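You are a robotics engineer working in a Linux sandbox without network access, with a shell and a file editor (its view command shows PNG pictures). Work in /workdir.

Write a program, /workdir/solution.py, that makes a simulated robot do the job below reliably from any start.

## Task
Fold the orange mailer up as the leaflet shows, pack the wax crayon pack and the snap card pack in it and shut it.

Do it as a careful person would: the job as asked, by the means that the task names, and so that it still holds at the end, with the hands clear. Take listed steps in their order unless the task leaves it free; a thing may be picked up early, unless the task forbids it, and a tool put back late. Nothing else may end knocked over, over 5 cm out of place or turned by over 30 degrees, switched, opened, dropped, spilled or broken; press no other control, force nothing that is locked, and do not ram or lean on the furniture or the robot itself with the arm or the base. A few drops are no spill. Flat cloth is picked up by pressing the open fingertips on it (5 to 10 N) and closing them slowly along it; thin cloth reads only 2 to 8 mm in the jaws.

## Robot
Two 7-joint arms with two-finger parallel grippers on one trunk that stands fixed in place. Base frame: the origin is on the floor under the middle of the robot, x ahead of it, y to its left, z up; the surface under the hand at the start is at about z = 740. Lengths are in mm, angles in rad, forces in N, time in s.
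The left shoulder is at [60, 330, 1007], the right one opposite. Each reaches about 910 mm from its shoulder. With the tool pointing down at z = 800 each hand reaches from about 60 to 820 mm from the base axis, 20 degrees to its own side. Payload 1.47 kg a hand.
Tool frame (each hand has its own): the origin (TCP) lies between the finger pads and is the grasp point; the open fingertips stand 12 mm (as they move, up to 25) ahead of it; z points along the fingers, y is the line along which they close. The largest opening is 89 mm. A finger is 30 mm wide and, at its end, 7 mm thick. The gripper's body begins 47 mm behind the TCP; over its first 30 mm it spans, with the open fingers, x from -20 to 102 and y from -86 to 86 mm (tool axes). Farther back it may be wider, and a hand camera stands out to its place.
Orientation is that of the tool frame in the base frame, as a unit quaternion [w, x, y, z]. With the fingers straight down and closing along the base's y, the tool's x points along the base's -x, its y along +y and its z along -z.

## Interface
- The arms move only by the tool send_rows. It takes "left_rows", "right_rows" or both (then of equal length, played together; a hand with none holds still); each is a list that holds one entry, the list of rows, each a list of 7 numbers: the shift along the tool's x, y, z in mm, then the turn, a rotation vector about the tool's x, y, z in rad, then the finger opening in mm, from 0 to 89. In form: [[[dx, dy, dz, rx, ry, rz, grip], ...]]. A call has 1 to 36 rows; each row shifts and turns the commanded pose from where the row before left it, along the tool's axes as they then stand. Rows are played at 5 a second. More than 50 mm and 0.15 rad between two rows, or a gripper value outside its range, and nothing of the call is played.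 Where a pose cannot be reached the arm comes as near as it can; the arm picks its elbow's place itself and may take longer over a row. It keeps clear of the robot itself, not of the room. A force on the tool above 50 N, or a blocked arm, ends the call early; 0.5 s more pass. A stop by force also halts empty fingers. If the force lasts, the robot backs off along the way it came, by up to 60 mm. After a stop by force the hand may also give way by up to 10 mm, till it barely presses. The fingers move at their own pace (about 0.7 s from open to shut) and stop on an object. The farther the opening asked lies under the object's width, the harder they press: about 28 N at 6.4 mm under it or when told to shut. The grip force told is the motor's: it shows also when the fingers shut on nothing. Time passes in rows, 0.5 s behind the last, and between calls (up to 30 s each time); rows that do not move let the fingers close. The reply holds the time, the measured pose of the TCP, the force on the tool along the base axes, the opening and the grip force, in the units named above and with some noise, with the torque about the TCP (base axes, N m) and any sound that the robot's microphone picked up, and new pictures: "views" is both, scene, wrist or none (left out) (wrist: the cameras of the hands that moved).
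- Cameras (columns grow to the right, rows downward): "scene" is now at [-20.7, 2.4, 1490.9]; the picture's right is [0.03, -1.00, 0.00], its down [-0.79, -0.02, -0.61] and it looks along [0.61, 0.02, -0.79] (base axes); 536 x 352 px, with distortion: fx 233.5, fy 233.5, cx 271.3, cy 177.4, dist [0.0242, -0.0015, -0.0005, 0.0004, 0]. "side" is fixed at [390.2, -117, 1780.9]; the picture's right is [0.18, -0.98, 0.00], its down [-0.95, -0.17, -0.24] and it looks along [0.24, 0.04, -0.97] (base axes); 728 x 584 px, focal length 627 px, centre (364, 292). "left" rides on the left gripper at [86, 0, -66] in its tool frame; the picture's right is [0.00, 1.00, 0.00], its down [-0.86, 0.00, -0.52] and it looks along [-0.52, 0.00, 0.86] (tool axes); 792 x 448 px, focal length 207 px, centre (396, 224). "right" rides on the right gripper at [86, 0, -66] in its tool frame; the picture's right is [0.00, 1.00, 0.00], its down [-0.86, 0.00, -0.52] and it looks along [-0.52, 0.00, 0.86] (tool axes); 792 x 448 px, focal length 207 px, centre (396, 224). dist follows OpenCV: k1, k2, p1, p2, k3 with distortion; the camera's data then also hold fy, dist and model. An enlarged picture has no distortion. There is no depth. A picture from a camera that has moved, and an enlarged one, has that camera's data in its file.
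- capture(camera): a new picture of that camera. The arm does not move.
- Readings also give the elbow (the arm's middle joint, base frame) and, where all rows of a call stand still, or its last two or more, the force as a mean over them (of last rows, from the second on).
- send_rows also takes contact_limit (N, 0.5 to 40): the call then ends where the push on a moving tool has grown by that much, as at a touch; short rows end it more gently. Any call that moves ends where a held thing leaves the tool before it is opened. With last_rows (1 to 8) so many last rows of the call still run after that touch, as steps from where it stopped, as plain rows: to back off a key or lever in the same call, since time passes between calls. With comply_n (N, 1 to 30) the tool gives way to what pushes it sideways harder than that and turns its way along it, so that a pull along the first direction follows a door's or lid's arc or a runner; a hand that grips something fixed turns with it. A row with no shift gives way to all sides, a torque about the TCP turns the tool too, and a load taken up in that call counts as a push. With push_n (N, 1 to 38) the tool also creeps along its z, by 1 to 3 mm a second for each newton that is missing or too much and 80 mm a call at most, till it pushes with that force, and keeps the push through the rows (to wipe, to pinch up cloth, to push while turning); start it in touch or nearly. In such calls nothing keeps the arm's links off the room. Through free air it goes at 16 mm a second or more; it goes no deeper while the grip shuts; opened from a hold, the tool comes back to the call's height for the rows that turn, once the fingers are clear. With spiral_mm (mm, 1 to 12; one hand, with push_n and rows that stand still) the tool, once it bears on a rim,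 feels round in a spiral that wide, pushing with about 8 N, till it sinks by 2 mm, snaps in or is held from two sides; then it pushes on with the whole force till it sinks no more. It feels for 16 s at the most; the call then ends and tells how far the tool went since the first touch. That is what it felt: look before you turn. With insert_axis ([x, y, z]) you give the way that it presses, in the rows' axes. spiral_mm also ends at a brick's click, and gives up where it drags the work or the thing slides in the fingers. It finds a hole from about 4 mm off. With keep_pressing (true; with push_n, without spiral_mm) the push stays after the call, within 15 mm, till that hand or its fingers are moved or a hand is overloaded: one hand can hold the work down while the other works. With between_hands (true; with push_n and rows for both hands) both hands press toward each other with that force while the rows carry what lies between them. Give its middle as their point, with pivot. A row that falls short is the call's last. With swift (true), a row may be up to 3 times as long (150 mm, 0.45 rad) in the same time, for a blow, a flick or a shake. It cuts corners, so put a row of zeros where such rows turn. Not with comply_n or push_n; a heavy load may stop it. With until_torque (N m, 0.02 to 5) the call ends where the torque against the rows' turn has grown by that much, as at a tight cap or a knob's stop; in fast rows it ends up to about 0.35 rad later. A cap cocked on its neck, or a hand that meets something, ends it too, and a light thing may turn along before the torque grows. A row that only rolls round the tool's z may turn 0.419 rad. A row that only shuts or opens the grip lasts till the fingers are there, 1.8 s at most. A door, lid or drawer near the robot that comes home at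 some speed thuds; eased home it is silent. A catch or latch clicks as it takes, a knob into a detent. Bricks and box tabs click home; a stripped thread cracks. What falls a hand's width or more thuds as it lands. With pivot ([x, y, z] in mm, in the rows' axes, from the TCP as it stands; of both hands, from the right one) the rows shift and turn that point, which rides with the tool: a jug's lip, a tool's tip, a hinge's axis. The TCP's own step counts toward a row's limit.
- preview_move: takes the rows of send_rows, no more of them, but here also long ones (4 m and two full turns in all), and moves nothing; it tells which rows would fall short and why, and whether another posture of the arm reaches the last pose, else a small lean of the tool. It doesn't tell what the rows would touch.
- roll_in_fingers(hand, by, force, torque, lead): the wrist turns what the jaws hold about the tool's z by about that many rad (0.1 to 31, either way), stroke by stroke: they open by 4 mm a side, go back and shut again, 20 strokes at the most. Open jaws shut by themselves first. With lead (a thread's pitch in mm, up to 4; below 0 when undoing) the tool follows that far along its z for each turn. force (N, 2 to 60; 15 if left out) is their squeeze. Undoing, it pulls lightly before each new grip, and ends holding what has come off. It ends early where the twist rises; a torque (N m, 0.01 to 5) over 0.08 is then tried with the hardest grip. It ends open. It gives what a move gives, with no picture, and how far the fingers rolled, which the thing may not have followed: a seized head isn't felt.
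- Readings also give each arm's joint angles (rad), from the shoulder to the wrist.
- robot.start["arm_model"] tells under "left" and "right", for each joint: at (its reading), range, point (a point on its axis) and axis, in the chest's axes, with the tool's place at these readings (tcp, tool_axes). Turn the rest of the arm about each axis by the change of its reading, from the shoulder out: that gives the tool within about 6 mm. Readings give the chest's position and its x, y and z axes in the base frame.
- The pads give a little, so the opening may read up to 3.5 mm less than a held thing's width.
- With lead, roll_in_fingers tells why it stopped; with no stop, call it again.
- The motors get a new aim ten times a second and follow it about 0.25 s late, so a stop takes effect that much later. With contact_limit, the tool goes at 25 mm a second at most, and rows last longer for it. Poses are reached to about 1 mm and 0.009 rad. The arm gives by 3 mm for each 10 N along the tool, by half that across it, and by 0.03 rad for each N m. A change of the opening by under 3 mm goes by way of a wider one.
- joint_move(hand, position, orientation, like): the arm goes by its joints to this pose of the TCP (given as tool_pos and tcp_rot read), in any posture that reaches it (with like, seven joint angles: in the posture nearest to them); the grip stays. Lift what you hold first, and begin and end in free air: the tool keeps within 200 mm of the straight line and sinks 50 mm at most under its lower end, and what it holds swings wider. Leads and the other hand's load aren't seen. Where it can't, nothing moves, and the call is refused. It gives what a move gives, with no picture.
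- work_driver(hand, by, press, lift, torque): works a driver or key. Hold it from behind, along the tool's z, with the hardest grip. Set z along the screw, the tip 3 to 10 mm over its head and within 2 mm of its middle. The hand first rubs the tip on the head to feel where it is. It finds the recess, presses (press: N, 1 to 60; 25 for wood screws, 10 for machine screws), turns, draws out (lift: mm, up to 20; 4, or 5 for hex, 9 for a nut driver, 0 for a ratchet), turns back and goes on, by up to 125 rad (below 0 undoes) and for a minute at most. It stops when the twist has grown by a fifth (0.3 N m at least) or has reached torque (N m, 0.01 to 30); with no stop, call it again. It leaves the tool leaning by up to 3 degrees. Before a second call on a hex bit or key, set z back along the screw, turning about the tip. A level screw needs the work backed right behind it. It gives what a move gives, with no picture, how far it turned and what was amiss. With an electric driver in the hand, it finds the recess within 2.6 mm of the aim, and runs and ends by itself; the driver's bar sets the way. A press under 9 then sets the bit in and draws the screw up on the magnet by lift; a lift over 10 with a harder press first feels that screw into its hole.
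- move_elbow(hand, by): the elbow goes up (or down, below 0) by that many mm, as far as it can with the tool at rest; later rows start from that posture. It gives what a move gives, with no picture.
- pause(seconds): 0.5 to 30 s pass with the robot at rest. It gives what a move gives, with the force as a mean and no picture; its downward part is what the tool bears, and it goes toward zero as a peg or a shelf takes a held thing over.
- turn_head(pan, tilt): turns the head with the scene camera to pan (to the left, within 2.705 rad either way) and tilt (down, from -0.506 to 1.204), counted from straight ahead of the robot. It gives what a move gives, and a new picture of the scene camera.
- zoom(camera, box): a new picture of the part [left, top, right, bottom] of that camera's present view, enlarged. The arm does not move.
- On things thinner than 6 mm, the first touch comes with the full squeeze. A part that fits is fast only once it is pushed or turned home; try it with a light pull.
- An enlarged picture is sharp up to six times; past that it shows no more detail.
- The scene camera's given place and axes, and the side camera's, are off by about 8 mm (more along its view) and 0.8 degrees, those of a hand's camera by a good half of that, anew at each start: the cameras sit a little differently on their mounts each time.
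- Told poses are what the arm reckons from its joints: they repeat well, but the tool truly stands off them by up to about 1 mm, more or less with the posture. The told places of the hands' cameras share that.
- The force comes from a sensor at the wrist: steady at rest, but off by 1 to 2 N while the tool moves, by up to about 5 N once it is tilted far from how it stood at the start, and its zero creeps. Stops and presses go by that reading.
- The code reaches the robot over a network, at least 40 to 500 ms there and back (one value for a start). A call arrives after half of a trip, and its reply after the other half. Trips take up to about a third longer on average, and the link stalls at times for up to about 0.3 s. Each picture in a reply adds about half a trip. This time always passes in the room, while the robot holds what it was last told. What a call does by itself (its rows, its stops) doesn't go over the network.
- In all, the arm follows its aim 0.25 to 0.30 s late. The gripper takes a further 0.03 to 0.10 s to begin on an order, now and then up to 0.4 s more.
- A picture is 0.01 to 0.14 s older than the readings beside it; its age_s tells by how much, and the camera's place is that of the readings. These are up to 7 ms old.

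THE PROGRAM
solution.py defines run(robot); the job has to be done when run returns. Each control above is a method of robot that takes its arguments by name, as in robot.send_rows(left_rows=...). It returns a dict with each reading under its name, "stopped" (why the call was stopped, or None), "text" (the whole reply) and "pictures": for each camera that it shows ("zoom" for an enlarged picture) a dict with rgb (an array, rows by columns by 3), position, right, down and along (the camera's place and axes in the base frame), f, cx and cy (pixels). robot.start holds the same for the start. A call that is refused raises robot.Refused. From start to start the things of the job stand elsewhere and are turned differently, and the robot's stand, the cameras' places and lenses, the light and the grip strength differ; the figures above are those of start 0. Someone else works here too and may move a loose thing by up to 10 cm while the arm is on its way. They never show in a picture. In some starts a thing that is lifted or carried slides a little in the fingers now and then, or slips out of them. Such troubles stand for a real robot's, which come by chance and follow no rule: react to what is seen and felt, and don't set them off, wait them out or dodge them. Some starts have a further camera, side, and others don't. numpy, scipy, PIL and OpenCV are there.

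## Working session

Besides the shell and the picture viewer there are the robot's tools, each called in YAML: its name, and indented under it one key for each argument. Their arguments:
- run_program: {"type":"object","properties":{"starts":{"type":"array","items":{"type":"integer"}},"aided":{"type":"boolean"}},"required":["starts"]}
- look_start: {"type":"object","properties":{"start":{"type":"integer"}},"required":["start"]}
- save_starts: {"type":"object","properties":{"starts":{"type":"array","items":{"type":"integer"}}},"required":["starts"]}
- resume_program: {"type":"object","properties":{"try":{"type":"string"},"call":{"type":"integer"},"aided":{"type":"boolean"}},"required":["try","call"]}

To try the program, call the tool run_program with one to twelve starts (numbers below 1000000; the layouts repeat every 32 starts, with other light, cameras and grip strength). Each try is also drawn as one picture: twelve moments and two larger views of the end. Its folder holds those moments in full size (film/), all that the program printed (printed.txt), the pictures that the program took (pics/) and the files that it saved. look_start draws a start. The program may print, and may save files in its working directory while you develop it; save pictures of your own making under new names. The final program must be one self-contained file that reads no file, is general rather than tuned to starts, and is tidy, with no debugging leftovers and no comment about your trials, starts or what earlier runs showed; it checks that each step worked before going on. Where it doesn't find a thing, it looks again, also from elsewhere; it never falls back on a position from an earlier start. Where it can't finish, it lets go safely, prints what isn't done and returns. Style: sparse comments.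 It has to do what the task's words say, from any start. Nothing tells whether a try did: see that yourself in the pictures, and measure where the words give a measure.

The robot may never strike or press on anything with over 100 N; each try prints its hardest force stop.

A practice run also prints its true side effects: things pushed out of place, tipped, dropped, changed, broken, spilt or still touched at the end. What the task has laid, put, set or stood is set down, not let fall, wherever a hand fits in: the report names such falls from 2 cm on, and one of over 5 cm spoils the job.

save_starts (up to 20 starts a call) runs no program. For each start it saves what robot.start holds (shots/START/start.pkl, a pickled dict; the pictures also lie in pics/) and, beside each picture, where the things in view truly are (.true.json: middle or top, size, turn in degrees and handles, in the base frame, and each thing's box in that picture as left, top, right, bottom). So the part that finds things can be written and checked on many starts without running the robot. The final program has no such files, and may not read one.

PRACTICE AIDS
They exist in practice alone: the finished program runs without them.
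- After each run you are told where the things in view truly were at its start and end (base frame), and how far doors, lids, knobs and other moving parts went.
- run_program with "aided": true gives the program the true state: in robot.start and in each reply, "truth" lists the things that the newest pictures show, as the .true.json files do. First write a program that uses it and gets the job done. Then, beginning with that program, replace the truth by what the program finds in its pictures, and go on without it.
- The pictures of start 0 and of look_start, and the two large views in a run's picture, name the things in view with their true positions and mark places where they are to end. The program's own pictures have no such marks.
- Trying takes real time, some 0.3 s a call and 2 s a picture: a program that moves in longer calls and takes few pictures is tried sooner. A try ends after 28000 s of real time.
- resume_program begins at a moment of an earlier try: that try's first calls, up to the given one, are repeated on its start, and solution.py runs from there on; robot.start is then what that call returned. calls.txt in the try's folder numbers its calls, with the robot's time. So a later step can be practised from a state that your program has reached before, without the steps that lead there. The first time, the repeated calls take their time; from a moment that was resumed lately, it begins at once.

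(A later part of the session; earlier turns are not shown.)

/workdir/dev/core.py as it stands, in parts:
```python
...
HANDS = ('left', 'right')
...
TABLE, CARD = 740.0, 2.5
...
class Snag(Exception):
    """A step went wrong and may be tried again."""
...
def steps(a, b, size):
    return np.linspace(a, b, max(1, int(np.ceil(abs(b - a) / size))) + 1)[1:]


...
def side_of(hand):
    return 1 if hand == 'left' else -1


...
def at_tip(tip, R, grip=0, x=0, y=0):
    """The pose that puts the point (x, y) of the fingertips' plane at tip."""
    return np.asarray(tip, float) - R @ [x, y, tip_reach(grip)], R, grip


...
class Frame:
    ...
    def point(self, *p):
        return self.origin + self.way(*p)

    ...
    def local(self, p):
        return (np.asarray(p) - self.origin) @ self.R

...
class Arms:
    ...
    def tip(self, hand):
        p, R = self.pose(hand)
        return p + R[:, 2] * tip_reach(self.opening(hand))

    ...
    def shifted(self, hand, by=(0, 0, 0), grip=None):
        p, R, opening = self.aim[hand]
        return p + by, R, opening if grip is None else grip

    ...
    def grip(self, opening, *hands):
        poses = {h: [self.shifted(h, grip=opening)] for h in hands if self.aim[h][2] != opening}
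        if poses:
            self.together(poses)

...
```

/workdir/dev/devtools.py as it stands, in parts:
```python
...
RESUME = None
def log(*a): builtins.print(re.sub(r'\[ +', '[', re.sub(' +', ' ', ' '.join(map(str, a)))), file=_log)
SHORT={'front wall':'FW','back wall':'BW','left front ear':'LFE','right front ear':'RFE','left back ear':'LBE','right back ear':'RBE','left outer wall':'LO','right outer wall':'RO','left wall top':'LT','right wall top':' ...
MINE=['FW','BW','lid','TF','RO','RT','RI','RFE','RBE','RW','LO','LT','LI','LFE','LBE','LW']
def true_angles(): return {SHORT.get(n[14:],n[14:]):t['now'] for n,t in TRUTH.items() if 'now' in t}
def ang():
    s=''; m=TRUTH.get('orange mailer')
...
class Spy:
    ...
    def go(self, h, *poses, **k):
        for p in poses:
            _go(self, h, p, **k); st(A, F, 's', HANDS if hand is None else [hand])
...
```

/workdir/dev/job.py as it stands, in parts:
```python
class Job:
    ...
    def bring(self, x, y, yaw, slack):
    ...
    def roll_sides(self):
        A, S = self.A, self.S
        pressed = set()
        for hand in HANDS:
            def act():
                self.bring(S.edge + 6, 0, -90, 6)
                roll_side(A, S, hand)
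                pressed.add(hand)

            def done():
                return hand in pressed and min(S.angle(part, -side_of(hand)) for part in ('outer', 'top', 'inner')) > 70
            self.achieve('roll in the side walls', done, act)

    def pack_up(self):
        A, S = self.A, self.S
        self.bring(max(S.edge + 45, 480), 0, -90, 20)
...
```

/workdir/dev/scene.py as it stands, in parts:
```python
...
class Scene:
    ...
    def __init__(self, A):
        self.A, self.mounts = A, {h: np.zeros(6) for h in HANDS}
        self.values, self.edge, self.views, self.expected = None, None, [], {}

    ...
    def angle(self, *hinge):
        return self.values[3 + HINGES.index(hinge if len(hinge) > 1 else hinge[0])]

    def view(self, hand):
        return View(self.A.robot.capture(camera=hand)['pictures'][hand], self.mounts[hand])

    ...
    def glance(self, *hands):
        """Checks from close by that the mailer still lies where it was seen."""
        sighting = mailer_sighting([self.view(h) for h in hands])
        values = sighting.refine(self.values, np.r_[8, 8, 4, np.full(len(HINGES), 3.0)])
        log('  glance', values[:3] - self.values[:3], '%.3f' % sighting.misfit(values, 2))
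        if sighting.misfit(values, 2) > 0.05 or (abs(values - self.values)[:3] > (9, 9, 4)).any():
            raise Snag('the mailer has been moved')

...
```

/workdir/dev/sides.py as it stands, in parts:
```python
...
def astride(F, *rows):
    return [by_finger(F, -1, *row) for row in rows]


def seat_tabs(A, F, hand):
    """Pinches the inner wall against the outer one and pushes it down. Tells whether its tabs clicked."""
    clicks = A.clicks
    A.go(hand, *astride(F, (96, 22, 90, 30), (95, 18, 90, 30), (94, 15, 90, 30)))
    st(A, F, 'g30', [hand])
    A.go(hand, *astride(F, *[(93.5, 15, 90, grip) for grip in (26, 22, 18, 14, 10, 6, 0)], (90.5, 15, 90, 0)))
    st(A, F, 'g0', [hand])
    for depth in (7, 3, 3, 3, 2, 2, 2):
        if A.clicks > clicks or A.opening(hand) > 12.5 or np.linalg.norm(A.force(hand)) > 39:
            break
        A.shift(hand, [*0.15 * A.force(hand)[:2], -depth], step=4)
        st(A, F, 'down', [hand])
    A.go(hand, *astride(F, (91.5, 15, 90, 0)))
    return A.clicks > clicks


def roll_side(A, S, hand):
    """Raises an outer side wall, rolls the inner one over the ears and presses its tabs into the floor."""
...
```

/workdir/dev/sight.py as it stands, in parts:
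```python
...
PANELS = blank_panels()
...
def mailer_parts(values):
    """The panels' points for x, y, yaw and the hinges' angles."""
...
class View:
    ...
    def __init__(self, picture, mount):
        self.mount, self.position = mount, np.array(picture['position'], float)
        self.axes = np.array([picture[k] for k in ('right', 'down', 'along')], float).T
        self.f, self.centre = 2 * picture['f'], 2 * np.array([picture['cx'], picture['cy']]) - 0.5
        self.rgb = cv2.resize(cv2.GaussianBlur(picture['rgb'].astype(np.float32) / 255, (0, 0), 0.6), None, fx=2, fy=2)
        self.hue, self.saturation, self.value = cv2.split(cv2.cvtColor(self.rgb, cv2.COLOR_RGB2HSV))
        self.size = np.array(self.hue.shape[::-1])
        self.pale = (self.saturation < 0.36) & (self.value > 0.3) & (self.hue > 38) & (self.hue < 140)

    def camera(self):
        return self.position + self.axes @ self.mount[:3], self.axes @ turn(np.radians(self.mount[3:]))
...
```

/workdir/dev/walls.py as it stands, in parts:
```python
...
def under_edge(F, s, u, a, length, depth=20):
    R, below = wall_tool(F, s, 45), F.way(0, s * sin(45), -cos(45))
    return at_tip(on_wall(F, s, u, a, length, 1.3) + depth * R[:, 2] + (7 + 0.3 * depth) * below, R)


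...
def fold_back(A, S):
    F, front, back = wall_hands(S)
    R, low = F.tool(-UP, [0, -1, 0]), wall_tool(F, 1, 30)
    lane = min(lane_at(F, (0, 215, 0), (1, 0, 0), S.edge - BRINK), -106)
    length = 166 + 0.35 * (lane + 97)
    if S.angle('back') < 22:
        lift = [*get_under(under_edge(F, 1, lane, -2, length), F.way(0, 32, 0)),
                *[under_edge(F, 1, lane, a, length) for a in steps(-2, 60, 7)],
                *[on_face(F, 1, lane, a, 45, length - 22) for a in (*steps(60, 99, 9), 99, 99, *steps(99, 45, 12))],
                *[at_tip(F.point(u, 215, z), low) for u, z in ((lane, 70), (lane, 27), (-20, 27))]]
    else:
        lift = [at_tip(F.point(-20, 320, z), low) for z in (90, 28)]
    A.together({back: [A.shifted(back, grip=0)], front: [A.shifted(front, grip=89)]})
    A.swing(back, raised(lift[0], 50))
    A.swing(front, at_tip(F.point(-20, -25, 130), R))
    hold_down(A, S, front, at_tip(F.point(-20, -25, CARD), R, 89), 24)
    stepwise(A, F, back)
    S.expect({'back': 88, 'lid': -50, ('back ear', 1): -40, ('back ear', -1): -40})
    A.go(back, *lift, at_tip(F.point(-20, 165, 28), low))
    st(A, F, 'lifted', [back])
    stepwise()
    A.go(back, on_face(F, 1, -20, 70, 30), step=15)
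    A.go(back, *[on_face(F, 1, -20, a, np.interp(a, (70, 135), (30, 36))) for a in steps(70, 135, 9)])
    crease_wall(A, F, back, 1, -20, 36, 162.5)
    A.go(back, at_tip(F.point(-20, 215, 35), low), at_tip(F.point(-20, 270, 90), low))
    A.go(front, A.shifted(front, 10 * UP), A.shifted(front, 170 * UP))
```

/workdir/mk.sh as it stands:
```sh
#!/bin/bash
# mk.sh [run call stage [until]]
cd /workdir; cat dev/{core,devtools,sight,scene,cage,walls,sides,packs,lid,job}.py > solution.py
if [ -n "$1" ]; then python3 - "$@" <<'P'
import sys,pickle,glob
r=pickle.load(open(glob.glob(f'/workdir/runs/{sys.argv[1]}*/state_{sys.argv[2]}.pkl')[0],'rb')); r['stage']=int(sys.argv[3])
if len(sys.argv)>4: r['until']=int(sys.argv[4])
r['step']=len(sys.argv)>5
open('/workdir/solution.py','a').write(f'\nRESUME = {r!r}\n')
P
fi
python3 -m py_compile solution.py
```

View /workdir/runs/053_start29/pics/156_left.png

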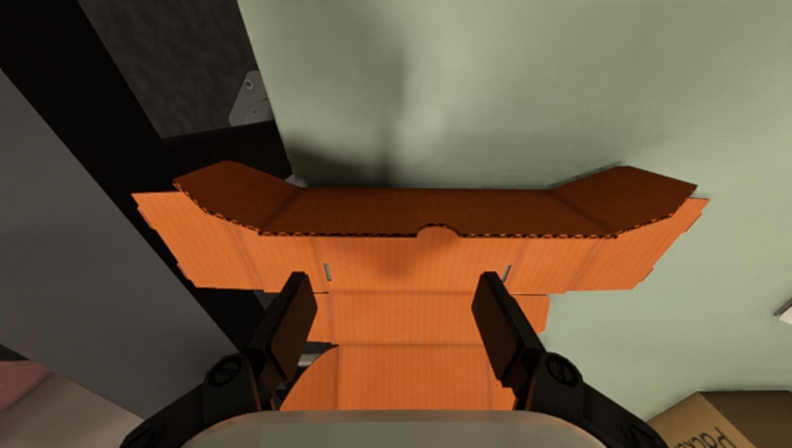

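```bash
cd /workdir && python3 - <<'P'
def sub(f,a,b):
    s=open(f).read(); assert s.count(a)==1,(f,a,s.count(a)); open(f,'w').write(s.replace(a,b))
sub('dev/sight.py',"(self.hue > 38) & (self.hue < 140)\n","(self.hue > 38) & (self.hue < 140)\n        self.pale[-80:] = False  # the gripper's housing\n")
sub('dev/scene.py',"self.values, self.edge, self.views, self.expected = None, None, [], {}","self.values, self.edge, self.doubted, self.views, self.expected = None, None, None, [], {}")
sub('dev/scene.py','''        """Checks from close by that the mailer still lies where it was seen."""
''','''        """Checks from close by that the mailer still lies where it was seen, unless a full look has just proved so."""
        doubted, self.doubted = self.doubted, None
        if doubted is not None and (abs(self.values[:3] - doubted) < 4).all():
            return
''')
sub('dev/scene.py',"            raise Snag('the mailer has been moved')","            self.doubted = self.values[:3]\n            raise Snag('the mailer has been moved')")
sub('dev/scene.py',"    def view(self, hand):","    def height(self, panel):\n        return mailer_parts(self.values)[list(PANELS).index(panel)][:, 2].min() - TABLE\n\n    def view(self, hand):")
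sub('dev/walls.py',"if S.angle('back') < 22:","if S.height('flap') < 36:")
sub('dev/walls.py',"front: [A.shifted(front, grip=89)]","front: [A.shifted(front, grip=70)]")
sub('dev/walls.py',"at_tip(F.point(-20, -25, CARD), R, 89), 24)","at_tip(F.point(-20, -25, CARD), R, 70), 24)")
sub('dev/sides.py',"    A.go(hand, *astride(F, (91.5, 15, 90, 0)))\n","    A.go(hand, *astride(F, (91.5, min(15, F.local(A.tip(hand))[2]), 90, 0)))\n    A.grip(30, hand)\n")
sub('dev/job.py','''        pressed = set()
        for hand in HANDS:
            def act():
                self.bring(S.edge + 6, 0, -90, 6)
                roll_side(A, S, hand)
                pressed.add(hand)

            def done():
                return hand in pressed and min(S.angle(part, -side_of(hand)) for part in ('outer', 'top', 'inner')) > 70
''','''        pressed = set()
        for hand in HANDS:
            clicks = A.clicks

            def act():
                self.bring(S.edge + 6, 0, -90, 6)
                roll_side(A, S, hand)
                pressed.add(hand)

            def done():
                rolled = min(S.angle(part, -side_of(hand)) for part in ('outer', 'top', 'inner')) > 70
                return rolled and (A.clicks > clicks or hand in pressed)
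''')
P
./mk.sh 053_start29 92 1 2; ls runs/053_start18/state_*
```

```text
runs/053_start18/state_124.pkl
runs/053_start18/state_137.pkl
runs/053_start18/state_158.pkl
runs/053_start18/state_178.pkl
runs/053_start18/state_191.pkl
runs/053_start18/state_219.pkl
runs/053_start18/state_252.pkl
runs/053_start18/state_27.pkl
runs/053_start18/state_285.pkl
runs/053_start18/state_43.pkl
runs/053_start18/state_57.pkl
runs/053_start18/state_82.pkl
runs/053_start18/state_95.pkl
```

resume_program:
  try: "053_start29"
  call: 92
  aided: true

```text
start 29: the program ran to its end; ended at 299 s after 90 calls; force stops 1, the hardest at 50 N; side effects: none; picture: runs/054_start29/film.png
truly, at the start (base frame, mm): orange mailer middle [601.0, 84.0, 741.0], turned 116.0 degrees; wax crayon pack middle [588.0, 368.0, 749.0], turned 12.0 degrees; orange mailer inside top [597.0, 83.0, 743.0], turned 116.0 degrees; snap card pack middle [537.0, -213.0, 749.0], turned 2.0 degrees; orange mailer right inner wall middle [516.0, 259.0, 741.0], turned to 0.0 degrees (shut 90.0, open 0.0); orange mailer right wall top middle [531.0, 228.0, 741.0], turned to 0.0 degrees (shut 90.0, open 0.0); orange mailer right outer wall middle [546.0, 197.0, 741.0], turned to -0.0 degrees (shut 90.0, open 0.0); orange mailer right back ear middle [473.0, 150.0, 741.0], turned to 0.0 degrees (shut 90.0, open 0.0); orange mailer left lid wing middle [490.0, -87.0, 741.0], turned to 0.0 degrees (shut 90.0, open 0.0); orange mailer right front ear middle [628.0, 226.0, 741.0], turned to -0.0 degrees (shut 90.0, open 0.0); orange mailer tuck flap middle [370.0, -28.0, 741.0], turned to -0.0 degrees (shut 90.0, open 0.0); orange mailer right lid wing middle [398.0, 102.0, 741.0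], turned to 0.0 degrees (shut 90.0, open 0.0); orange mailer lid middle [444.0, 8.0, 741.0], turned to -0.0 degrees (shut 90.0, open 0.0); orange mailer left back ear middle [573.0, -57.0, 741.0], turned to 0.0 degrees (shut 90.0, open 0.0); orange mailer back wall middle [522.0, 46.0, 741.0], turned to -0.0 degrees (shut 90.0, open 0.0); orange mailer front wall middle [680.0, 123.0, 741.0], turned to 0.0 degrees (shut 90.0, open 0.0)
truly, at the end (base frame, mm): orange mailer middle [414.0, -6.0, 758.0], turned 179.0 degrees; wax crayon pack middle [588.0, 368.0, 749.0], turned 12.0 degrees; orange mailer inside top [414.0, -10.0, 758.0], turned 179.0 degrees; snap card pack middle [590.0, -409.0, 749.0], turned 0.0 degrees; orange mailer tuck flap middle [409.0, -251.0, 791.0], turned to 1.2 degrees (shut 90.0, open 0.0); orange mailer lid middle [411.0, -174.0, 761.0], turned to 21.1 degrees (shut 90.0, open 0.0); orange mailer left lid wing middle [516.0, -177.0, 761.0], turned to 0.1 degrees (shut 90.0, open 0.0); orange mailer right lid wing middle [308.0, -169.0, 771.0], turned to 25.6 degrees (shut 90.0, open 0.0); orange mailer front wall middle [415.0, 40.0, 804.0], turned to 89.0 degrees (shut 90.0, open 0.0); orange mailer left front ear middle [528.0, 48.0, 805.0], turned to -23.1 degrees (shut 90.0, open 0.0); orange mailer back wall middle [412.0, -92.0, 742.0], turned to 16.1 degrees (shut 90.0, open 0.0); orange mailer right front ear middle [302.0, 52.0, 805.0], turned to -23.1 degrees (shut 90.0, open 0.0); orange mailer left back ear middle [527.0, -92.0, 742.0], turned to 0.1 degrees (shut 90.0, open 0.0); orange mailer right back ear middle [297.0, -88.0, 742.0], turned to 0.2 degrees (shut 90.0, open 0.0); orange mailer left outer wall middle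 [539.0, -8.0, 758.0], turned to 0.2 degrees (shut 90.0, open 0.0); orange mailer left wall top middle [574.0, -9.0, 758.0], turned to -0.1 degrees (shut 90.0, open 0.0)
truly, parts that move: orange mailer right inner wall turns from 90 (shut) to 0 (open) degrees: 0 at the start, -0.1 to 0 on the way, -0.1 at the end; orange mailer right wall top turns from 90 (shut) to 0 (open) degrees: 0 at the start, 0 to 0.1 on the way, -0 at the end; orange mailer right outer wall turns from 90 (shut) to 0 (open) degrees: -0 at the start, -0.3 to 0.2 on the way, 0.1 at the end; orange mailer right back ear turns from 90 (shut) to 0 (open) degrees: 0 at the start, 0 to 0.2 on the way, 0.2 at the end; orange mailer left lid wing turns from 90 (shut) to 0 (open) degrees: 0 at the start, 0 to 0.1 on the way, 0.1 at the end; orange mailer right front ear turns from 90 (shut) to 0 (open) degrees: -0 at the start, -44.6 to 1.4 on the way, -23.1 at the end; orange mailer tuck flap turns from 90 (shut) to 0 (open) degrees: -0 at the start, -0 to 1.2 on the way, 1.2 at the end; orange mailer right lid wing turns from 90 (shut) to 0 (open) degrees: 0 at the start, 0 to 25.6 on the way, 25.6 at the end
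fold up the back wall: stopped in row 35 (left hand): the force on the tool passed its limit at 50 N (the readings are from after the stop); the commanded pose is now the measured one
slide the mailer into place: the mailer has been moved
slide the mailer into place: the fingers missed the front wall
slide the mailer into place: the mailer has been moved
slide the mailer into place: the fingers missed the front wall
slide the mailer into place: the mailer has been moved
slide the mailer into place: the fingers missed the front wall
slide the mailer into place: the mailer has been moved
Stopped: failed to slide the mailer into place. Not done: fold up the walls.
```

```bash
cd /workdir && cut -c1-220 runs/054_start29/log.txt | head -24; grep -n "^hold" -B3 runs/053_start29/log.txt | cut -c1-200; sed -n 1,8p runs/053_start29/log.txt | cut -c1-200; sed -n 1,8p runs/053_start28/log.txt | cut -c1-200
```

```text
 glance [1.3 -2.2 -0.4] 0.000
hold c103 L[19 -24 3] F[4 -2 23] e13 o73.5 | 404,0,741 y176 t0 | FW=90 LFE=-23 RFE=-23
STOP 104 stopped in row 35 (left hand): the force on the tool passed its limit at 50 N (the readings are from after the stop); the commanded pose is now the measured one
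SNAG fold up the back wall stopped in row 35 (left hand): the force on the tool passed its limit at 50 N (the readings are from after the stop); the commanded pose is now the measured one
 search 0.399
 look [413. 12. -181.3] 0.021 err [1. 7. -0.3] FW=57(85) BW=3(16) RO=9(0) RBE=6(0) RW=18(26) LW=-5(0)
MARK fold up the back wall call 112 t=201 412,5,758 y179 t16 | BW=16 FW=85 RW=26 lid=22
 glance [0.5 -2.1 0.2] 0.116
SNAG slide the mailer into place the mailer has been moved
 search 0.022
 look [411.6 11.1 -181. ] 0.019 err [-0.4 6.1 0. ] FW=56(85) BW=1(16) RO=8(0) RBE=6(0) LT=14(-0)
MARK slide the mailer into place call 122 t=215 412,5,758 y179 t16 | 
pinch c126 L[-30 -57 38] F[0 1 0] | 413,0,758 y179 t16 | 
SNAG slide the mailer into place the fingers missed the front wall
 search 0.018
 look [412.6 6.1 -180.8] 0.018 err [-0.4 6.1 0.2] FW=56(87) BW=2(16) RO=8(0) RBE=6(0) LT=13(-0)
MARK slide the mailer into place call 132 t=229 413,0,758 y179 t16 | 
 glance [0.3 -2.1 0.2] 0.131
SNAG slide the mailer into place the mailer has been moved
 search 0.019
 look [412.8 6.4 -180.8] 0.019 err [-0.2 6.4 0.2] FW=55(87) BW=2(16) RO=9(0) RBE=6(0) LT=12(-0)
MARK slide the mailer into place call 142 t=243 413,0,758 y179 t16 | 
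pinch c146 L[-30 -57 38] F[0 0 0] | 413,-4,758 y179 t16 | FW=88
SNAG slide the mailer into place the fingers missed the front wall
25- look [391.4 156.8 -167.4] 0.000 err [-1.6 1.8 -0.4] 
26-MARK slide the mailer into place call 54 t=99 393,155,742 y-167 t0 | 
27- glance [2.8 3.8 0.1] 0.000
28:hold c61 R[39 21 9] F[2 1 20] e13 | 393,157,741 y-167 t0 | 
--
39- look [402.6 2.9 -183.4] 0.000 err [-1.4 2.9 0.6] 
40-MARK slide the mailer into place call 92 t=163 404,0,742 y176 t0 | 
41- glance [0.9 -1.9 -0.4] 0.000
42:hold c100 L[17 -20 4] F[2 1 22] e15 o88.8 | 406,1,741 y176 t0 | FW=95
 blank [601.5 85.1 115.9] 0.000 [0.7 -2.4 -1.5 -0.3 0.1 0.1] [-0.6 -0. 8.3 -0.5 -0.6 -0.3]
 blank [600.3 85.2 116.2] 0.000 [0.4 -4.8 -1.8 -0.3 0.2 -0.1] [-2.4 -1.4 10.2 -0.6 -0.1 -0.5]
edge 313.0
 pack snap [538. -212.2 1.9] 0.000 err [1. 0.8 -0.1] z749 t0
park snap card pack [538. -212.2 1.9] [590. -410. 740.] 0
 pack snap [536.4 -211.9 3.1] 0.000 err [-0.6 1.1 1.1] z749 t0
 pack snap [537.8 -212.6 2.9] 0.000 err [0.8 0.4 0.9] z749 t0
grasp c19 R[-240 188 4] F[0 0 0] o56.5 | 601,84,741 y116 t0 | 
 blank [456.2 -1.1 237.7] 0.001 [1.9 -2.1 -1.3 -0.4 0. -0.2] [-2.2 4.1 -6.1 -0.1 0.1 0.5]
 blank [450.8 -1.5 237.5] 0.001 [0.8 -5.4 -3.6 -0.3 0. -0. ] [-0.8 1.4 -9.3 0.2 -0.2 0.5]
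edge 308.0
 pack snap [640.9 -268. 90.3] 0.000 err [-0.1 -1. 0.3] z749 t0
park snap card pack [640.9 -268. 90.3] [590. -410. 740.] 0
 pack snap [638.5 -270. 89.8] 0.000 err [-2.5 -3. -0.2] z749 t0
 pack snap [638.4 -266.9 90.2] 0.000 err [-2.6 0.1 0.2] z749 t0
grasp c19 R[123 301 4] F[0 0 0] o56.0 | 453,-1,741 y-122 t0 | 
```

View /workdir/runs/054_start29/film.png

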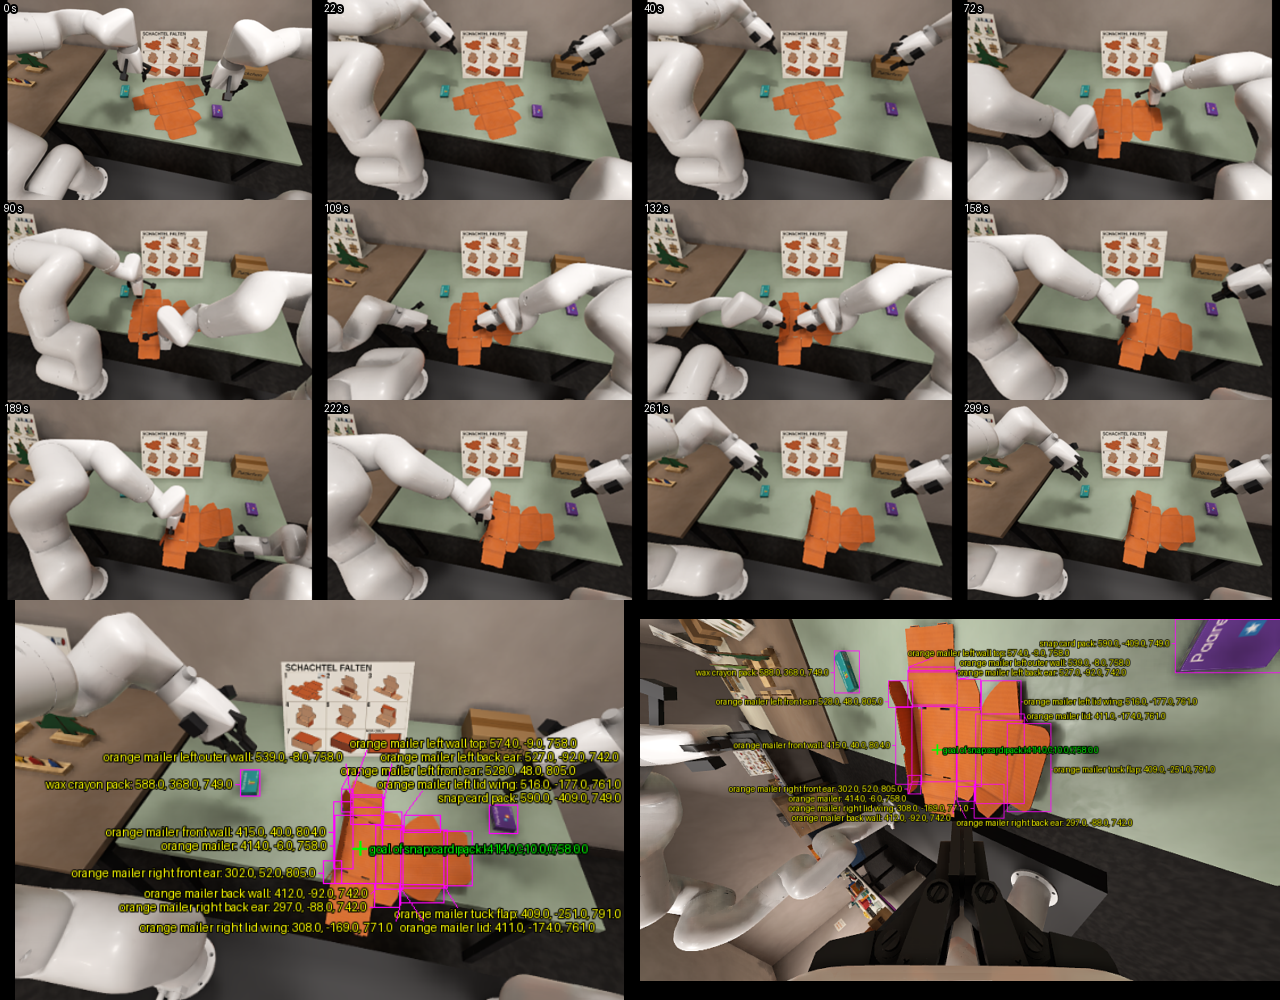

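```bash
cd /workdir && cat ex.sh && cat > tmp/e4.py <<'P'
def experiment(job,A,S):
    RESUME['step']=True
    try: fold_back(A,S)
    except Snag as e: log('snag',e)
P
sed -i "s/^    stepwise(A, F, back)/    log('lane', lane, length); stepwise(A, F)/" dev/walls.py && ./ex.sh 053_start29 92 92 tmp/e4.py
```

```text
#!/bin/bash
# ex.sh run statecall resumecall file.py
cd /workdir; ./mk.sh $1 $2 0
cat >> solution.py <<P
RESUME['n']=$3
def run(robot):
    job = Job(Spy(robot)); A,S=job.A,job.S
    for h in HANDS: S.mounts[h][:]=RESUME['mounts'][h]
    S.values,S.edge=np.array(RESUME['values']),RESUME['edge']
    for p,place in zip((job.cards,job.crayons),RESUME['packs']): p.place=None if place is None else np.array(place[:3])
    try: experiment(job,A,S)
    except (Snag,Failure) as e: log('EXC',e)
P
cat $4 >> solution.py; python3 -m py_compile solution.py
```

resume_program:
  try: "053_start29"
  call: 92
  aided: true

```text
start 29: the program ran to its end; ended at 241 s after 56 calls; force stops 0; side effects: none; picture: runs/055_start29/film.png
truly, at the start (base frame, mm): orange mailer middle [601.0, 84.0, 741.0], turned 116.0 degrees; wax crayon pack middle [588.0, 368.0, 749.0], turned 12.0 degrees; orange mailer inside top [597.0, 83.0, 743.0], turned 116.0 degrees; snap card pack middle [537.0, -213.0, 749.0], turned 2.0 degrees; orange mailer right inner wall middle [516.0, 259.0, 741.0], turned to 0.0 degrees (shut 90.0, open 0.0); orange mailer right wall top middle [531.0, 228.0, 741.0], turned to 0.0 degrees (shut 90.0, open 0.0); orange mailer right outer wall middle [546.0, 197.0, 741.0], turned to -0.0 degrees (shut 90.0, open 0.0); orange mailer right back ear middle [473.0, 150.0, 741.0], turned to 0.0 degrees (shut 90.0, open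 0.0); orange mailer left lid wing middle [490.0, -87.0, 741.0], turned to 0.0 degrees (shut 90.0, open 0.0); orange mailer right front ear middle [628.0, 226.0, 741.0], turned to -0.0 degrees (shut 90.0, open 0.0); orange mailer tuck flap middle [370.0, -28.0, 741.0], turned to -0.0 degrees (shut 90.0, open 0.0); orange mailer right lid wing middle [398.0, 102.0, 741.0], turned to 0.0 degrees (shut 90.0, open 0.0); orange mailer lid middle [444.0, 8.0, 741.0], turned to -0.0 degrees (shut 90.0, open 0.0); orange mailer left back ear middle [573.0, -57.0, 741.0], turned to 0.0 degrees (shut 90.0, open 0.0); orange mailer back wall middle [522.0, 46.0, 741.0], turned to -0.0 degrees (shut 90.0, open 0.0); orange mailer front wall middle [680.0, 123.0, 741.0], turned to 0.0 degrees (shut 90.0, open 0.0)
truly, at the end (base frame, mm): orange mailer middle [407.0, 5.0, 741.0], turned 177.0 degrees; wax crayon pack middle [588.0, 368.0, 749.0], turned 12.0 degrees; orange mailer inside top [407.0, 1.0, 743.0], turned 177.0 degrees; snap card pack middle [590.0, -409.0, 749.0], turned 0.0 degrees; orange mailer tuck flap middle [398.0, -160.0, 890.0], turned to -1.1 degrees (shut 90.0, open 0.0); orange mailer lid middle [401.0, -95.0, 839.0], turned to -50.1 degrees (shut 90.0, open 0.0); orange mailer front wall middle [410.0, 61.0, 773.0], turned to 89.7 degrees (shut 90.0, open 0.0); orange mailer right lid wing middle [299.0, -84.0, 847.0], turned to 25.8 degrees (shut 90.0, open 0.0); orange mailer back wall middle [404.0, -52.0, 773.0], turned to 89.0 degrees (shut 90.0, open 0.0); orange mailer right front ear middle [298.0, 77.0, 772.0], turned to -23.0 degrees (shut 90.0, open 0.0); orange mailer right back ear middle [295.0, -63.0, 771.0], turned to -43.0 degrees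 (shut 90.0, open 0.0); orange mailer left lid wing middle [507.0, -101.0, 839.0], turned to 0.1 degrees (shut 90.0, open 0.0); orange mailer right outer wall middle [282.0, 12.0, 742.0], turned to 0.2 degrees (shut 90.0, open 0.0); orange mailer left front ear middle [524.0, 65.0, 772.0], turned to -23.0 degrees (shut 90.0, open 0.0); orange mailer right wall top middle [247.0, 14.0, 742.0], turned to 0.0 degrees (shut 90.0, open 0.0); orange mailer left back ear middle [511.0, -75.0, 771.0], turned to -43.0 degrees (shut 90.0, open 0.0)
truly, parts that move: orange mailer right inner wall turns from 90 (shut) to 0 (open) degrees: 0 at the start, 0 to 0 on the way, -0 at the end; orange mailer right wall top turns from 90 (shut) to 0 (open) degrees: 0 at the start, 0 to 0.1 on the way, 0 at the end; orange mailer right outer wall turns from 90 (shut) to 0 (open) degrees: -0 at the start, -0.1 to 0.8 on the way, 0.2 at the end; orange mailer right back ear turns from 90 (shut) to 0 (open) degrees: 0 at the start, -76.1 to 0.2 on the way, -43 at the end; orange mailer left lid wing turns from 90 (shut) to 0 (open) degrees: 0 at the start, 0 to 0.1 on the way, 0.1 at the end; orange mailer right front ear turns from 90 (shut) to 0 (open) degrees: -0 at the start, -23.1 to -0 on the way, -23 at the end; orange mailer tuck flap turns from 90 (shut) to 0 (open) degrees: -0 at the start, -11 to 5.8 on the way, -1.1 at the end; orange mailer right lid wing turns from 90 (shut) to 0 (open) degrees: 0 at the start, 0 to 70.5 on the way, 25.8 at the end
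```

```bash
cd /workdir && cut -c1-200 runs/$(ls runs | tail -1)/log.txt | head -50
```

```text
 glance [0.8 -2.2 -0.4] 0.000
hold c100 L[19 -25 3] F[4 -2 23] e12 o73.5 | 404,0,741 y176 t0 | FW=90 LFE=-23 RFE=-23
lane -112.93907999212406 160.42132200275657
s c101 L[-19 -25 3] F[-4 -1 23] e12 o73.5 R[-114 244 61] F[0 0 0] | 404,0,741 y176 t0 | 
s c102 L[-19 -25 3] F[-3 -1 22] e12 o73.9 R[-112 245 17] F[0 0 0] | 404,0,741 y176 t0 | 
s c103 L[-19 -25 3] F[-4 -2 23] e12 o73.5 R[-113 245 2] F[0 0 0] | 404,0,741 y176 t0 | 
s c104 L[-19 -25 3] F[-3 -2 22] e12 o73.5 R[-113 244 -9] F[0 0 0] | 404,0,741 y176 t0 | 
s c105 L[-19 -25 3] F[-4 -2 23] e12 o73.5 R[-113 244 -19] F[0 0 0] | 404,0,741 y176 t0 | 
s c106 L[-19 -25 3] F[-4 -2 23] e12 o73.5 R[-113 244 -29] F[-1 0 0] | 404,0,741 y176 t0 | 
s c107 L[-19 -25 3] F[-4 -1 23] e12 o73.5 R[-113 212 -29] F[-1 0 0] | 404,0,741 y176 t0 | 
s c108 L[-19 -25 3] F[-3 -2 23] e12 o73.5 R[-113 213 -10] F[0 0 -1] | 404,0,741 y176 t0 | BW=3
s c109 L[-19 -25 3] F[-3 -2 22] e12 o73.5 R[-113 209 9] F[-1 2 -1] | 404,0,741 y176 t0 | BW=7 RW=3 lid=5
s c110 L[-19 -25 3] F[-4 -1 23] e12 o73.5 R[-113 205 27] F[-1 2 -1] | 404,0,741 y176 t0 | BW=12 lid=8
s c111 L[-19 -25 3] F[-4 -2 23] e12 o73.5 R[-114 198 46] F[-1 2 -1] | 404,0,741 y176 t0 | BW=18 RW=7
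s c112 L[-19 -25 3] F[-3 -2 23] e12 o73.5 R[-113 189 62] F[0 1 -2] | 404,0,741 y176 t0 | BW=24 lid=11
s c113 L[-19 -25 3] F[-3 -2 23] e12 o73.5 R[-114 178 79] F[0 2 -1] | 404,0,741 y176 t0 | BW=31 RW=11 TF=-3
s c114 L[-19 -25 3] F[-3 -2 23] e12 o73.5 R[-113 165 93] F[0 3 -1] | 404,0,741 y176 t0 | BW=37 RW=18
s c115 L[-19 -25 3] F[-3 -2 23] e12 o73.5 R[-113 151 106] F[0 4 1] | 404,0,741 y176 t0 | BW=44 RW=28 TF=-6
s c116 L[-19 -25 3] F[-3 -2 23] e12 o73.5 R[-112 135 118] F[-2 6 3] e3 | 404,0,741 y176 t0 | BW=50 RW=36 lid=7
s c117 L[-19 -25 3] F[-3 -2 23] e12 o73.5 R[-112 118 129] F[-1 5 4] e3 | 404,0,741 y176 t0 | BW=58 RW=46 TF=-11
s c118 L[-19 -25 3] F[-4 -2 23] e12 o73.5 R[-111 99 137] F[-2 6 7] e4 | 404,0,741 y176 t0 | BW=62 RW=60
s c119 L[-19 -25 3] F[-3 -1 23] e12 o73.5 R[-110 80 144] F[-1 6 11] e7 | 404,0,741 y176 t0 | RW=70 TF=-2 lid=11
s c120 L[-19 -25 3] F[-3 -2 22] e12 o73.5 R[-112 59 143] F[-1 2 5] e3 | 404,0,741 y176 t0 | BW=44 RW=34 TF=6 lid=39
s c121 L[-19 -25 3] F[-3 -2 23] e12 o73.5 R[-112 40 141] F[0 1 4] e3 | 404,0,741 y176 t0 | BW=41 lid=50
s c122 L[-19 -25 3] F[-3 -2 23] e12 o73.5 R[-112 39 141] F[0 1 4] e3 | 404,0,741 y176 t0 | 
s c123 L[-19 -25 3] F[-3 -2 23] e12 o73.5 R[-112 39 141] F[0 1 3] e3 | 404,0,741 y176 t0 | 
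s c124 L[-19 -25 3] F[-3 -2 23] e12 o73.5 R[-114 67 140] F[-1 1 1] | 404,0,741 y176 t0 | lid=43
s c125 L[-19 -25 3] F[-3 -2 23] e12 o73.5 R[-113 94 135] F[-1 1 0] | 404,0,741 y176 t0 | BW=38 RW=31 TF=3 lid=36
s c126 L[-19 -25 3] F[-3 -1 23] e12 o73.5 R[-113 118 126] F[-1 1 0] | 405,0,741 y176 t0 | BW=32 RW=23 lid=32
s c127 L[-19 -25 3] F[-3 -2 22] e12 o73.5 R[-114 141 112] F[0 0 0] | 405,0,741 y176 t0 | BW=26 lid=23
s c128 L[-19 -25 3] F[-4 -2 23] e12 o73.5 R[-113 160 94] F[-1 0 0] | 405,0,741 y176 t0 | BW=18 lid=19
s c129 L[-19 -25 3] F[-3 -2 23] e12 o73.5 R[-114 215 70] F[-1 0 0] | 405,0,741 y176 t0 | 
s c130 L[-19 -25 3] F[-3 -2 23] e12 o73.9 R[-114 215 26] F[-1 0 -1] | 405,0,741 y176 t0 | 
s c131 L[-19 -25 3] F[-3 -2 23] e12 o73.5 R[-20 214 27] F[0 0 0] | 405,0,741 y176 t0 | 
s c132 L[-19 -25 3] F[-3 -1 22] e12 o73.5 R[-21 165 28] F[-1 0 0] | 405,0,741 y176 t0 | BW=25
lifted c132 R[-21 165 28] F[-1 0 0] | 405,0,741 y176 t0 | 
aim 166 reached 152 c136 R[-18 23 24] F[-5 14 22] e9 | 407,4,741 y177 t0 | BW=149 LBE=-36 RBE=-36 TF=-1 lid=-82
aim 174 reached 160 c138 R[-18 20 19] F[-3 11 19] e8 | 407,5,741 y177 t0 | BW=159 LBE=-71 RBE=-71 lid=-92
aim 177 reached 161 c140 R[-18 20 18] F[-4 12 22] e9 | 407,5,741 y177 t0 | LBE=-74 RBE=-74
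aim 179 reached 161 c142 R[-18 20 18] F[-4 12 23] e10 | 407,5,741 y177 t0 | 
aim 180 reached 161 c144 R[-18 20 18] F[-5 13 26] e11 | 407,5,741 y177 t0 | 
STOP 147 stopped in row 4 (left hand): the held thing left the tool; the commanded pose is now the measured one
```

```bash
cd /workdir && python3 - <<'P'
def sub(f,a,b):
    s=open(f).read(); assert s.count(a)==1,(f,a,s.count(a)); open(f,'w').write(s.replace(a,b))
sub('dev/walls.py',"                *[under_edge(F, 1, lane, a, length) for a in steps(-2, 60, 7)],\n","                *[under_edge(F, 1, lane, a, length, np.interp(a, (10, 30), (20, DEPTH))) for a in steps(-2, 60, 7)],\n")
P
cat > tmp/e4.py <<'P'
DEPTH=14
def experiment(job,A,S):
    RESUME['step']=True
    global crease_wall
    def crease_wall(*a): raise Snag('end')
    try: fold_back(A,S)
    except Snag as e: log('snag',e)
P
./ex.sh 053_start29 92 92 tmp/e4.py
```

```text
(no output)
```

resume_program:
  try: "053_start29"
  call: 92
  aided: true

```text
start 29: the program ran to its end; ended at 217 s after 42 calls; force stops 0; side effects: gift mailer is still touched; gift mailer back is still touched; gift mailer lid is still touched; picture: runs/056_start29/film.png
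truly, at the start (base frame, mm): orange mailer middle [601.0, 84.0, 741.0], turned 116.0 degrees; wax crayon pack middle [588.0, 368.0, 749.0], turned 12.0 degrees; orange mailer inside top [597.0, 83.0, 743.0], turned 116.0 degrees; snap card pack middle [537.0, -213.0, 749.0], turned 2.0 degrees; orange mailer right inner wall middle [516.0, 259.0, 741.0], turned to 0.0 degrees (shut 90.0, open 0.0); orange mailer right wall top middle [531.0, 228.0, 741.0], turned to 0.0 degrees (shut 90.0, open 0.0); orange mailer right outer wall middle [546.0, 197.0, 741.0], turned to -0.0 degrees (shut 90.0, open 0.0); orange mailer right back ear middle [473.0, 150.0, 741.0], turned to 0.0 degrees (shut 90.0, open 0.0); orange mailer left lid wing middle [490.0, -87.0, 741.0], turned to 0.0 degrees (shut 90.0, open 0.0); orange mailer right front ear middle [628.0, 226.0, 741.0], turned to -0.0 degrees (shut 90.0, open 0.0); orange mailer tuck flap middle [370.0, -28.0, 741.0], turned to -0.0 degrees (shut 90.0, open 0.0); orange mailer right lid wing middle [398.0, 102.0, 741.0], turned to 0.0 degrees (shut 90.0, open 0.0); orange mailer lid middle [444.0, 8.0, 741.0], turned to -0.0 degrees (shut 90.0, open 0.0); orange mailer left back ear middle [573.0, -57.0, 741.0], turned to 0.0 degrees (shut 90.0, open 0.0); orange mailer back wall middle [522.0, 46.0, 741.0], turned to -0.0 degrees (shut 90.0, open 0.0); orange mailer front wall middle [680.0, 123.0, 741.0], turned to 0.0 degrees (shut 90.0, open 0.0)
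truly, at the end (base frame, mm): orange mailer middle [406.0, 2.0, 741.0], turned 176.0 degrees; wax crayon pack middle [588.0, 368.0, 749.0], turned 12.0 degrees; orange mailer inside top [406.0, -2.0, 743.0], turned 176.0 degrees; snap card pack middle [590.0, -409.0, 749.0], turned 0.0 degrees; orange mailer back wall middle [404.0, -36.0, 768.0], turned to 124.5 degrees (shut 90.0, open 0.0); orange mailer front wall middle [409.0, 59.0, 773.0], turned to 89.8 degrees (shut 90.0, open 0.0); orange mailer lid middle [404.0, -27.0, 848.0], turned to -43.5 degrees (shut 90.0, open 0.0); orange mailer right back ear middle [289.0, -30.0, 766.0], turned to 0.2 degrees (shut 90.0, open 0.0); orange mailer right front ear middle [297.0, 75.0, 772.0], turned to -23.0 degrees (shut 90.0, open 0.0); orange mailer right lid wing middle [299.0, -20.0, 848.0], turned to 1.3 degrees (shut 90.0, open 0.0); orange mailer right outer wall middle [281.0, 10.0, 742.0], turned to 0.2 degrees (shut 90.0, open 0.0); orange mailer right wall top middle [246.0, 12.0, 742.0], turned to 0.1 degrees (shut 90.0, open 0.0); orange mailer left back ear middle [518.0, -44.0, 766.0], turned to 0.1 degrees (shut 90.0, open 0.0); orange mailer left front ear middle [523.0, 61.0, 772.0], turned to -23.0 degrees (shut 90.0, open 0.0); orange mailer tuck flap middle [403.0, -40.0, 929.0], turned to 0.0 degrees (shut 90.0, open 0.0); orange mailer left lid wing middle [509.0, -34.0, 848.0], turned to 0.1 degrees (shut 90.0, open 0.0)
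truly, parts that move: orange mailer right inner wall turns from 90 (shut) to 0 (open) degrees: 0 at the start, 0 to 0 on the way, -0 at the end; orange mailer right wall top turns from 90 (shut) to 0 (open) degrees: 0 at the start, 0 to 0.1 on the way, 0.1 at the end; orange mailer right outer wall turns from 90 (shut) to 0 (open) degrees: -0 at the start, -0.1 to 0.2 on the way, 0.2 at the end; orange mailer right back ear turns from 90 (shut) to 0 (open) degrees: 0 at the start, 0 to 0.2 on the way, 0.2 at the end; orange mailer left lid wing turns from 90 (shut) to 0 (open) degrees: 0 at the start, 0 to 0.1 on the way, 0.1 at the end; orange mailer right front ear turns from 90 (shut) to 0 (open) degrees: -0 at the start, -23.1 to -0 on the way, -23 at the end; orange mailer tuck flap turns from 90 (shut) to 0 (open) degrees: -0 at the start, -0 to -0 on the way, 0 at the end; orange mailer right lid wing turns from 90 (shut) to 0 (open) degrees: 0 at the start, 0 to 6.9 on the way, 1.3 at the end
```

```bash
cd /workdir && sed 's/L\[[^R]*R\[/R[/' runs/$(ls runs | tail -1)/log.txt | cut -c1-200 | sed -n 10,40p
```

```text
s c107 R[-113 213 -29] F[-1 0 0] | 404,0,741 y176 t0 | 
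s c108 R[-113 213 -10] F[0 1 -1] | 404,0,741 y176 t0 | 
s c109 R[-113 210 9] F[-2 2 -1] | 404,0,741 y176 t0 | BW=7 RW=3 lid=5
s c110 R[-113 206 30] F[-1 1 -2] | 404,0,741 y176 t0 | BW=12 lid=8
s c111 R[-113 200 50] F[-1 1 -2] | 404,0,742 y176 t0 | BW=18 RW=7
s c112 R[-114 191 68] F[0 2 -1] | 404,0,741 y176 t0 | BW=25
s c113 R[-113 180 84] F[0 1 -2] | 404,0,741 y176 t0 | BW=32
s c114 R[-114 167 98] F[-1 1 -2] | 404,0,741 y176 t0 | BW=39
s c115 R[-113 152 111] F[-1 2 0] | 404,0,741 y176 t0 | BW=47
s c116 R[-113 136 122] F[-1 1 -1] | 404,0,741 y176 t0 | BW=54
s c117 R[-113 115 127] F[0 1 0] | 404,0,741 y176 t0 | BW=63
s c118 R[-113 97 134] F[0 1 -1] | 404,0,741 y176 t0 | BW=70
s c119 R[-114 79 138] F[0 2 0] | 404,0,741 y176 t0 | BW=78
s c120 R[-114 60 140] F[0 1 -1] | 404,0,741 y176 t0 | BW=86
s c121 R[-114 40 138] F[0 1 0] | 404,0,741 y176 t0 | BW=94
s c122 R[-114 40 138] F[0 1 0] | 404,0,741 y176 t0 | 
s c123 R[-114 40 138] F[-1 1 0] | 405,0,741 y176 t0 | 
s c124 R[-113 67 139] F[-1 1 0] | 405,0,741 y176 t0 | BW=85 RW=4 lid=5
s c125 R[-113 93 135] F[-1 0 0] | 405,0,741 y176 t0 | BW=75
s c126 R[-113 117 126] F[-1 0 0] | 405,0,741 y176 t0 | BW=66
s c127 R[-112 140 112] F[-1 0 -1] | 405,0,741 y176 t0 | BW=57 lid=2
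s c128 R[-113 160 94] F[-1 0 0] | 405,0,741 y176 t0 | BW=47
s c129 R[-112 215 70] F[0 0 0] | 405,0,741 y176 t0 | BW=44
s c130 R[-113 214 27] F[-1 0 0] | 405,0,741 y176 t0 | 
s c131 R[-20 215 27] F[0 0 0] | 405,0,741 y176 t0 | 
s c132 R[-21 165 28] F[-1 0 0] | 405,0,741 y176 t0 | 
lifted c132 R[-21 165 28] F[-1 0 0] | 405,0,741 y176 t0 | 
snag end
```

```bash
cd /workdir && sed -i 's/^DEPTH=.*/DEPTH=17/; s/RESUME\[.step.\]=True/pass/' tmp/e4.py && ./ex.sh 053_start29 92 92 tmp/e4.py
```

```text
(no output)
```

resume_program:
  try: "053_start29"
  call: 92
  aided: true

```text
start 29: the program ran to its end; ended at 192 s after 12 calls; force stops 1, the hardest at 50 N; side effects: gift mailer is still touched; gift mailer lid is still touched; picture: runs/057_start29/film.png
truly, at the start (base frame, mm): orange mailer middle [601.0, 84.0, 741.0], turned 116.0 degrees; wax crayon pack middle [588.0, 368.0, 749.0], turned 12.0 degrees; orange mailer inside top [597.0, 83.0, 743.0], turned 116.0 degrees; snap card pack middle [537.0, -213.0, 749.0], turned 2.0 degrees; orange mailer right inner wall middle [516.0, 259.0, 741.0], turned to 0.0 degrees (shut 90.0, open 0.0); orange mailer right wall top middle [531.0, 228.0, 741.0], turned to 0.0 degrees (shut 90.0, open 0.0); orange mailer right outer wall middle [546.0, 197.0, 741.0], turned to -0.0 degrees (shut 90.0, open 0.0); orange mailer right back ear middle [473.0, 150.0, 741.0], turned to 0.0 degrees (shut 90.0, open 0.0); orange mailer left lid wing middle [490.0, -87.0, 741.0], turned to 0.0 degrees (shut 90.0, open 0.0); orange mailer right front ear middle [628.0, 226.0, 741.0], turned to -0.0 degrees (shut 90.0, open 0.0); orange mailer tuck flap middle [370.0, -28.0, 741.0], turned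 to -0.0 degrees (shut 90.0, open 0.0); orange mailer right lid wing middle [398.0, 102.0, 741.0], turned to 0.0 degrees (shut 90.0, open 0.0); orange mailer lid middle [444.0, 8.0, 741.0], turned to -0.0 degrees (shut 90.0, open 0.0); orange mailer left back ear middle [573.0, -57.0, 741.0], turned to 0.0 degrees (shut 90.0, open 0.0); orange mailer back wall middle [522.0, 46.0, 741.0], turned to -0.0 degrees (shut 90.0, open 0.0); orange mailer front wall middle [680.0, 123.0, 741.0], turned to 0.0 degrees (shut 90.0, open 0.0)
truly, at the end (base frame, mm): orange mailer middle [408.0, 17.0, 742.0], turned 176.0 degrees; wax crayon pack middle [588.0, 368.0, 749.0], turned 12.0 degrees; orange mailer inside top [407.0, 13.0, 743.0], turned 176.0 degrees; snap card pack middle [590.0, -409.0, 749.0], turned 0.0 degrees; orange mailer back wall middle [404.0, -35.0, 773.0], turned to 96.8 degrees (shut 90.0, open 0.0); orange mailer front wall middle [412.0, 74.0, 773.0], turned to 89.6 degrees (shut 90.0, open 0.0); orange mailer lid middle [404.0, -38.0, 859.0], turned to -13.5 degrees (shut 90.0, open 0.0); orange mailer right back ear middle [289.0, -27.0, 772.0], turned to 0.2 degrees (shut 90.0, open 0.0); orange mailer right outer wall middle [283.0, 26.0, 742.0], turned to 0.1 degrees (shut 90.0, open 0.0); orange mailer right front ear middle [300.0, 92.0, 772.0], turned to -23.1 degrees (shut 90.0, open 0.0); orange mailer right lid wing middle [299.0, -30.0, 860.0], turned to 1.3 degrees (shut 90.0, open 0.0); orange mailer right wall top middle [248.0, 28.0, 742.0], turned to 0.0 degrees (shut 90.0, open 0.0); orange mailer left back ear middle [519.0, -43.0, 772.0], turned to 0.1 degrees (shut 90.0, open 0.0); orange mailer left front ear middle [525.0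, 76.0, 772.0], turned to -23.1 degrees (shut 90.0, open 0.0); orange mailer left lid wing middle [509.0, -45.0, 859.0], turned to 0.1 degrees (shut 90.0, open 0.0); orange mailer left outer wall middle [532.0, 9.0, 742.0], turned to 0.1 degrees (shut 90.0, open 0.0)
truly, parts that move: orange mailer right inner wall turns from 90 (shut) to 0 (open) degrees: 0 at the start, 0 to 0 on the way, -0 at the end; orange mailer right wall top turns from 90 (shut) to 0 (open) degrees: 0 at the start, 0 to 0.1 on the way, 0 at the end; orange mailer right outer wall turns from 90 (shut) to 0 (open) degrees: -0 at the start, -0.1 to 0.5 on the way, 0.1 at the end; orange mailer right back ear turns from 90 (shut) to 0 (open) degrees: 0 at the start, 0 to 0.2 on the way, 0.2 at the end; orange mailer left lid wing turns from 90 (shut) to 0 (open) degrees: 0 at the start, 0 to 0.1 on the way, 0.1 at the end; orange mailer right front ear turns from 90 (shut) to 0 (open) degrees: -0 at the start, -23.1 to -0 on the way, -23.1 at the end; orange mailer tuck flap turns from 90 (shut) to 0 (open) degrees: -0 at the start, -0 to -0 on the way, 0 at the end; orange mailer right lid wing turns from 90 (shut) to 0 (open) degrees: 0 at the start, 0 to 1.4 on the way, 1.3 at the end
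```

```bash
cd /workdir && tail -3 runs/$(ls runs | tail -1)/log.txt | cut -c1-200; sed -i 's/^DEPTH=.*/DEPTH=4/' tmp/e4.py && ./ex.sh 053_start29 92 92 tmp/e4.py
```

```text
lifted c102 R[-21 165 28] F[-1 0 0] | 404,0,741 y176 t0 | BW=38
STOP 104 stopped in row 8 (left hand): the force on the tool passed its limit at 50 N (the readings are from after the stop); the commanded pose is now the measured one
snag stopped in row 8 (left hand): the force on the tool passed its limit at 50 N (the readings are from after the stop); the commanded pose is now the measured one
```

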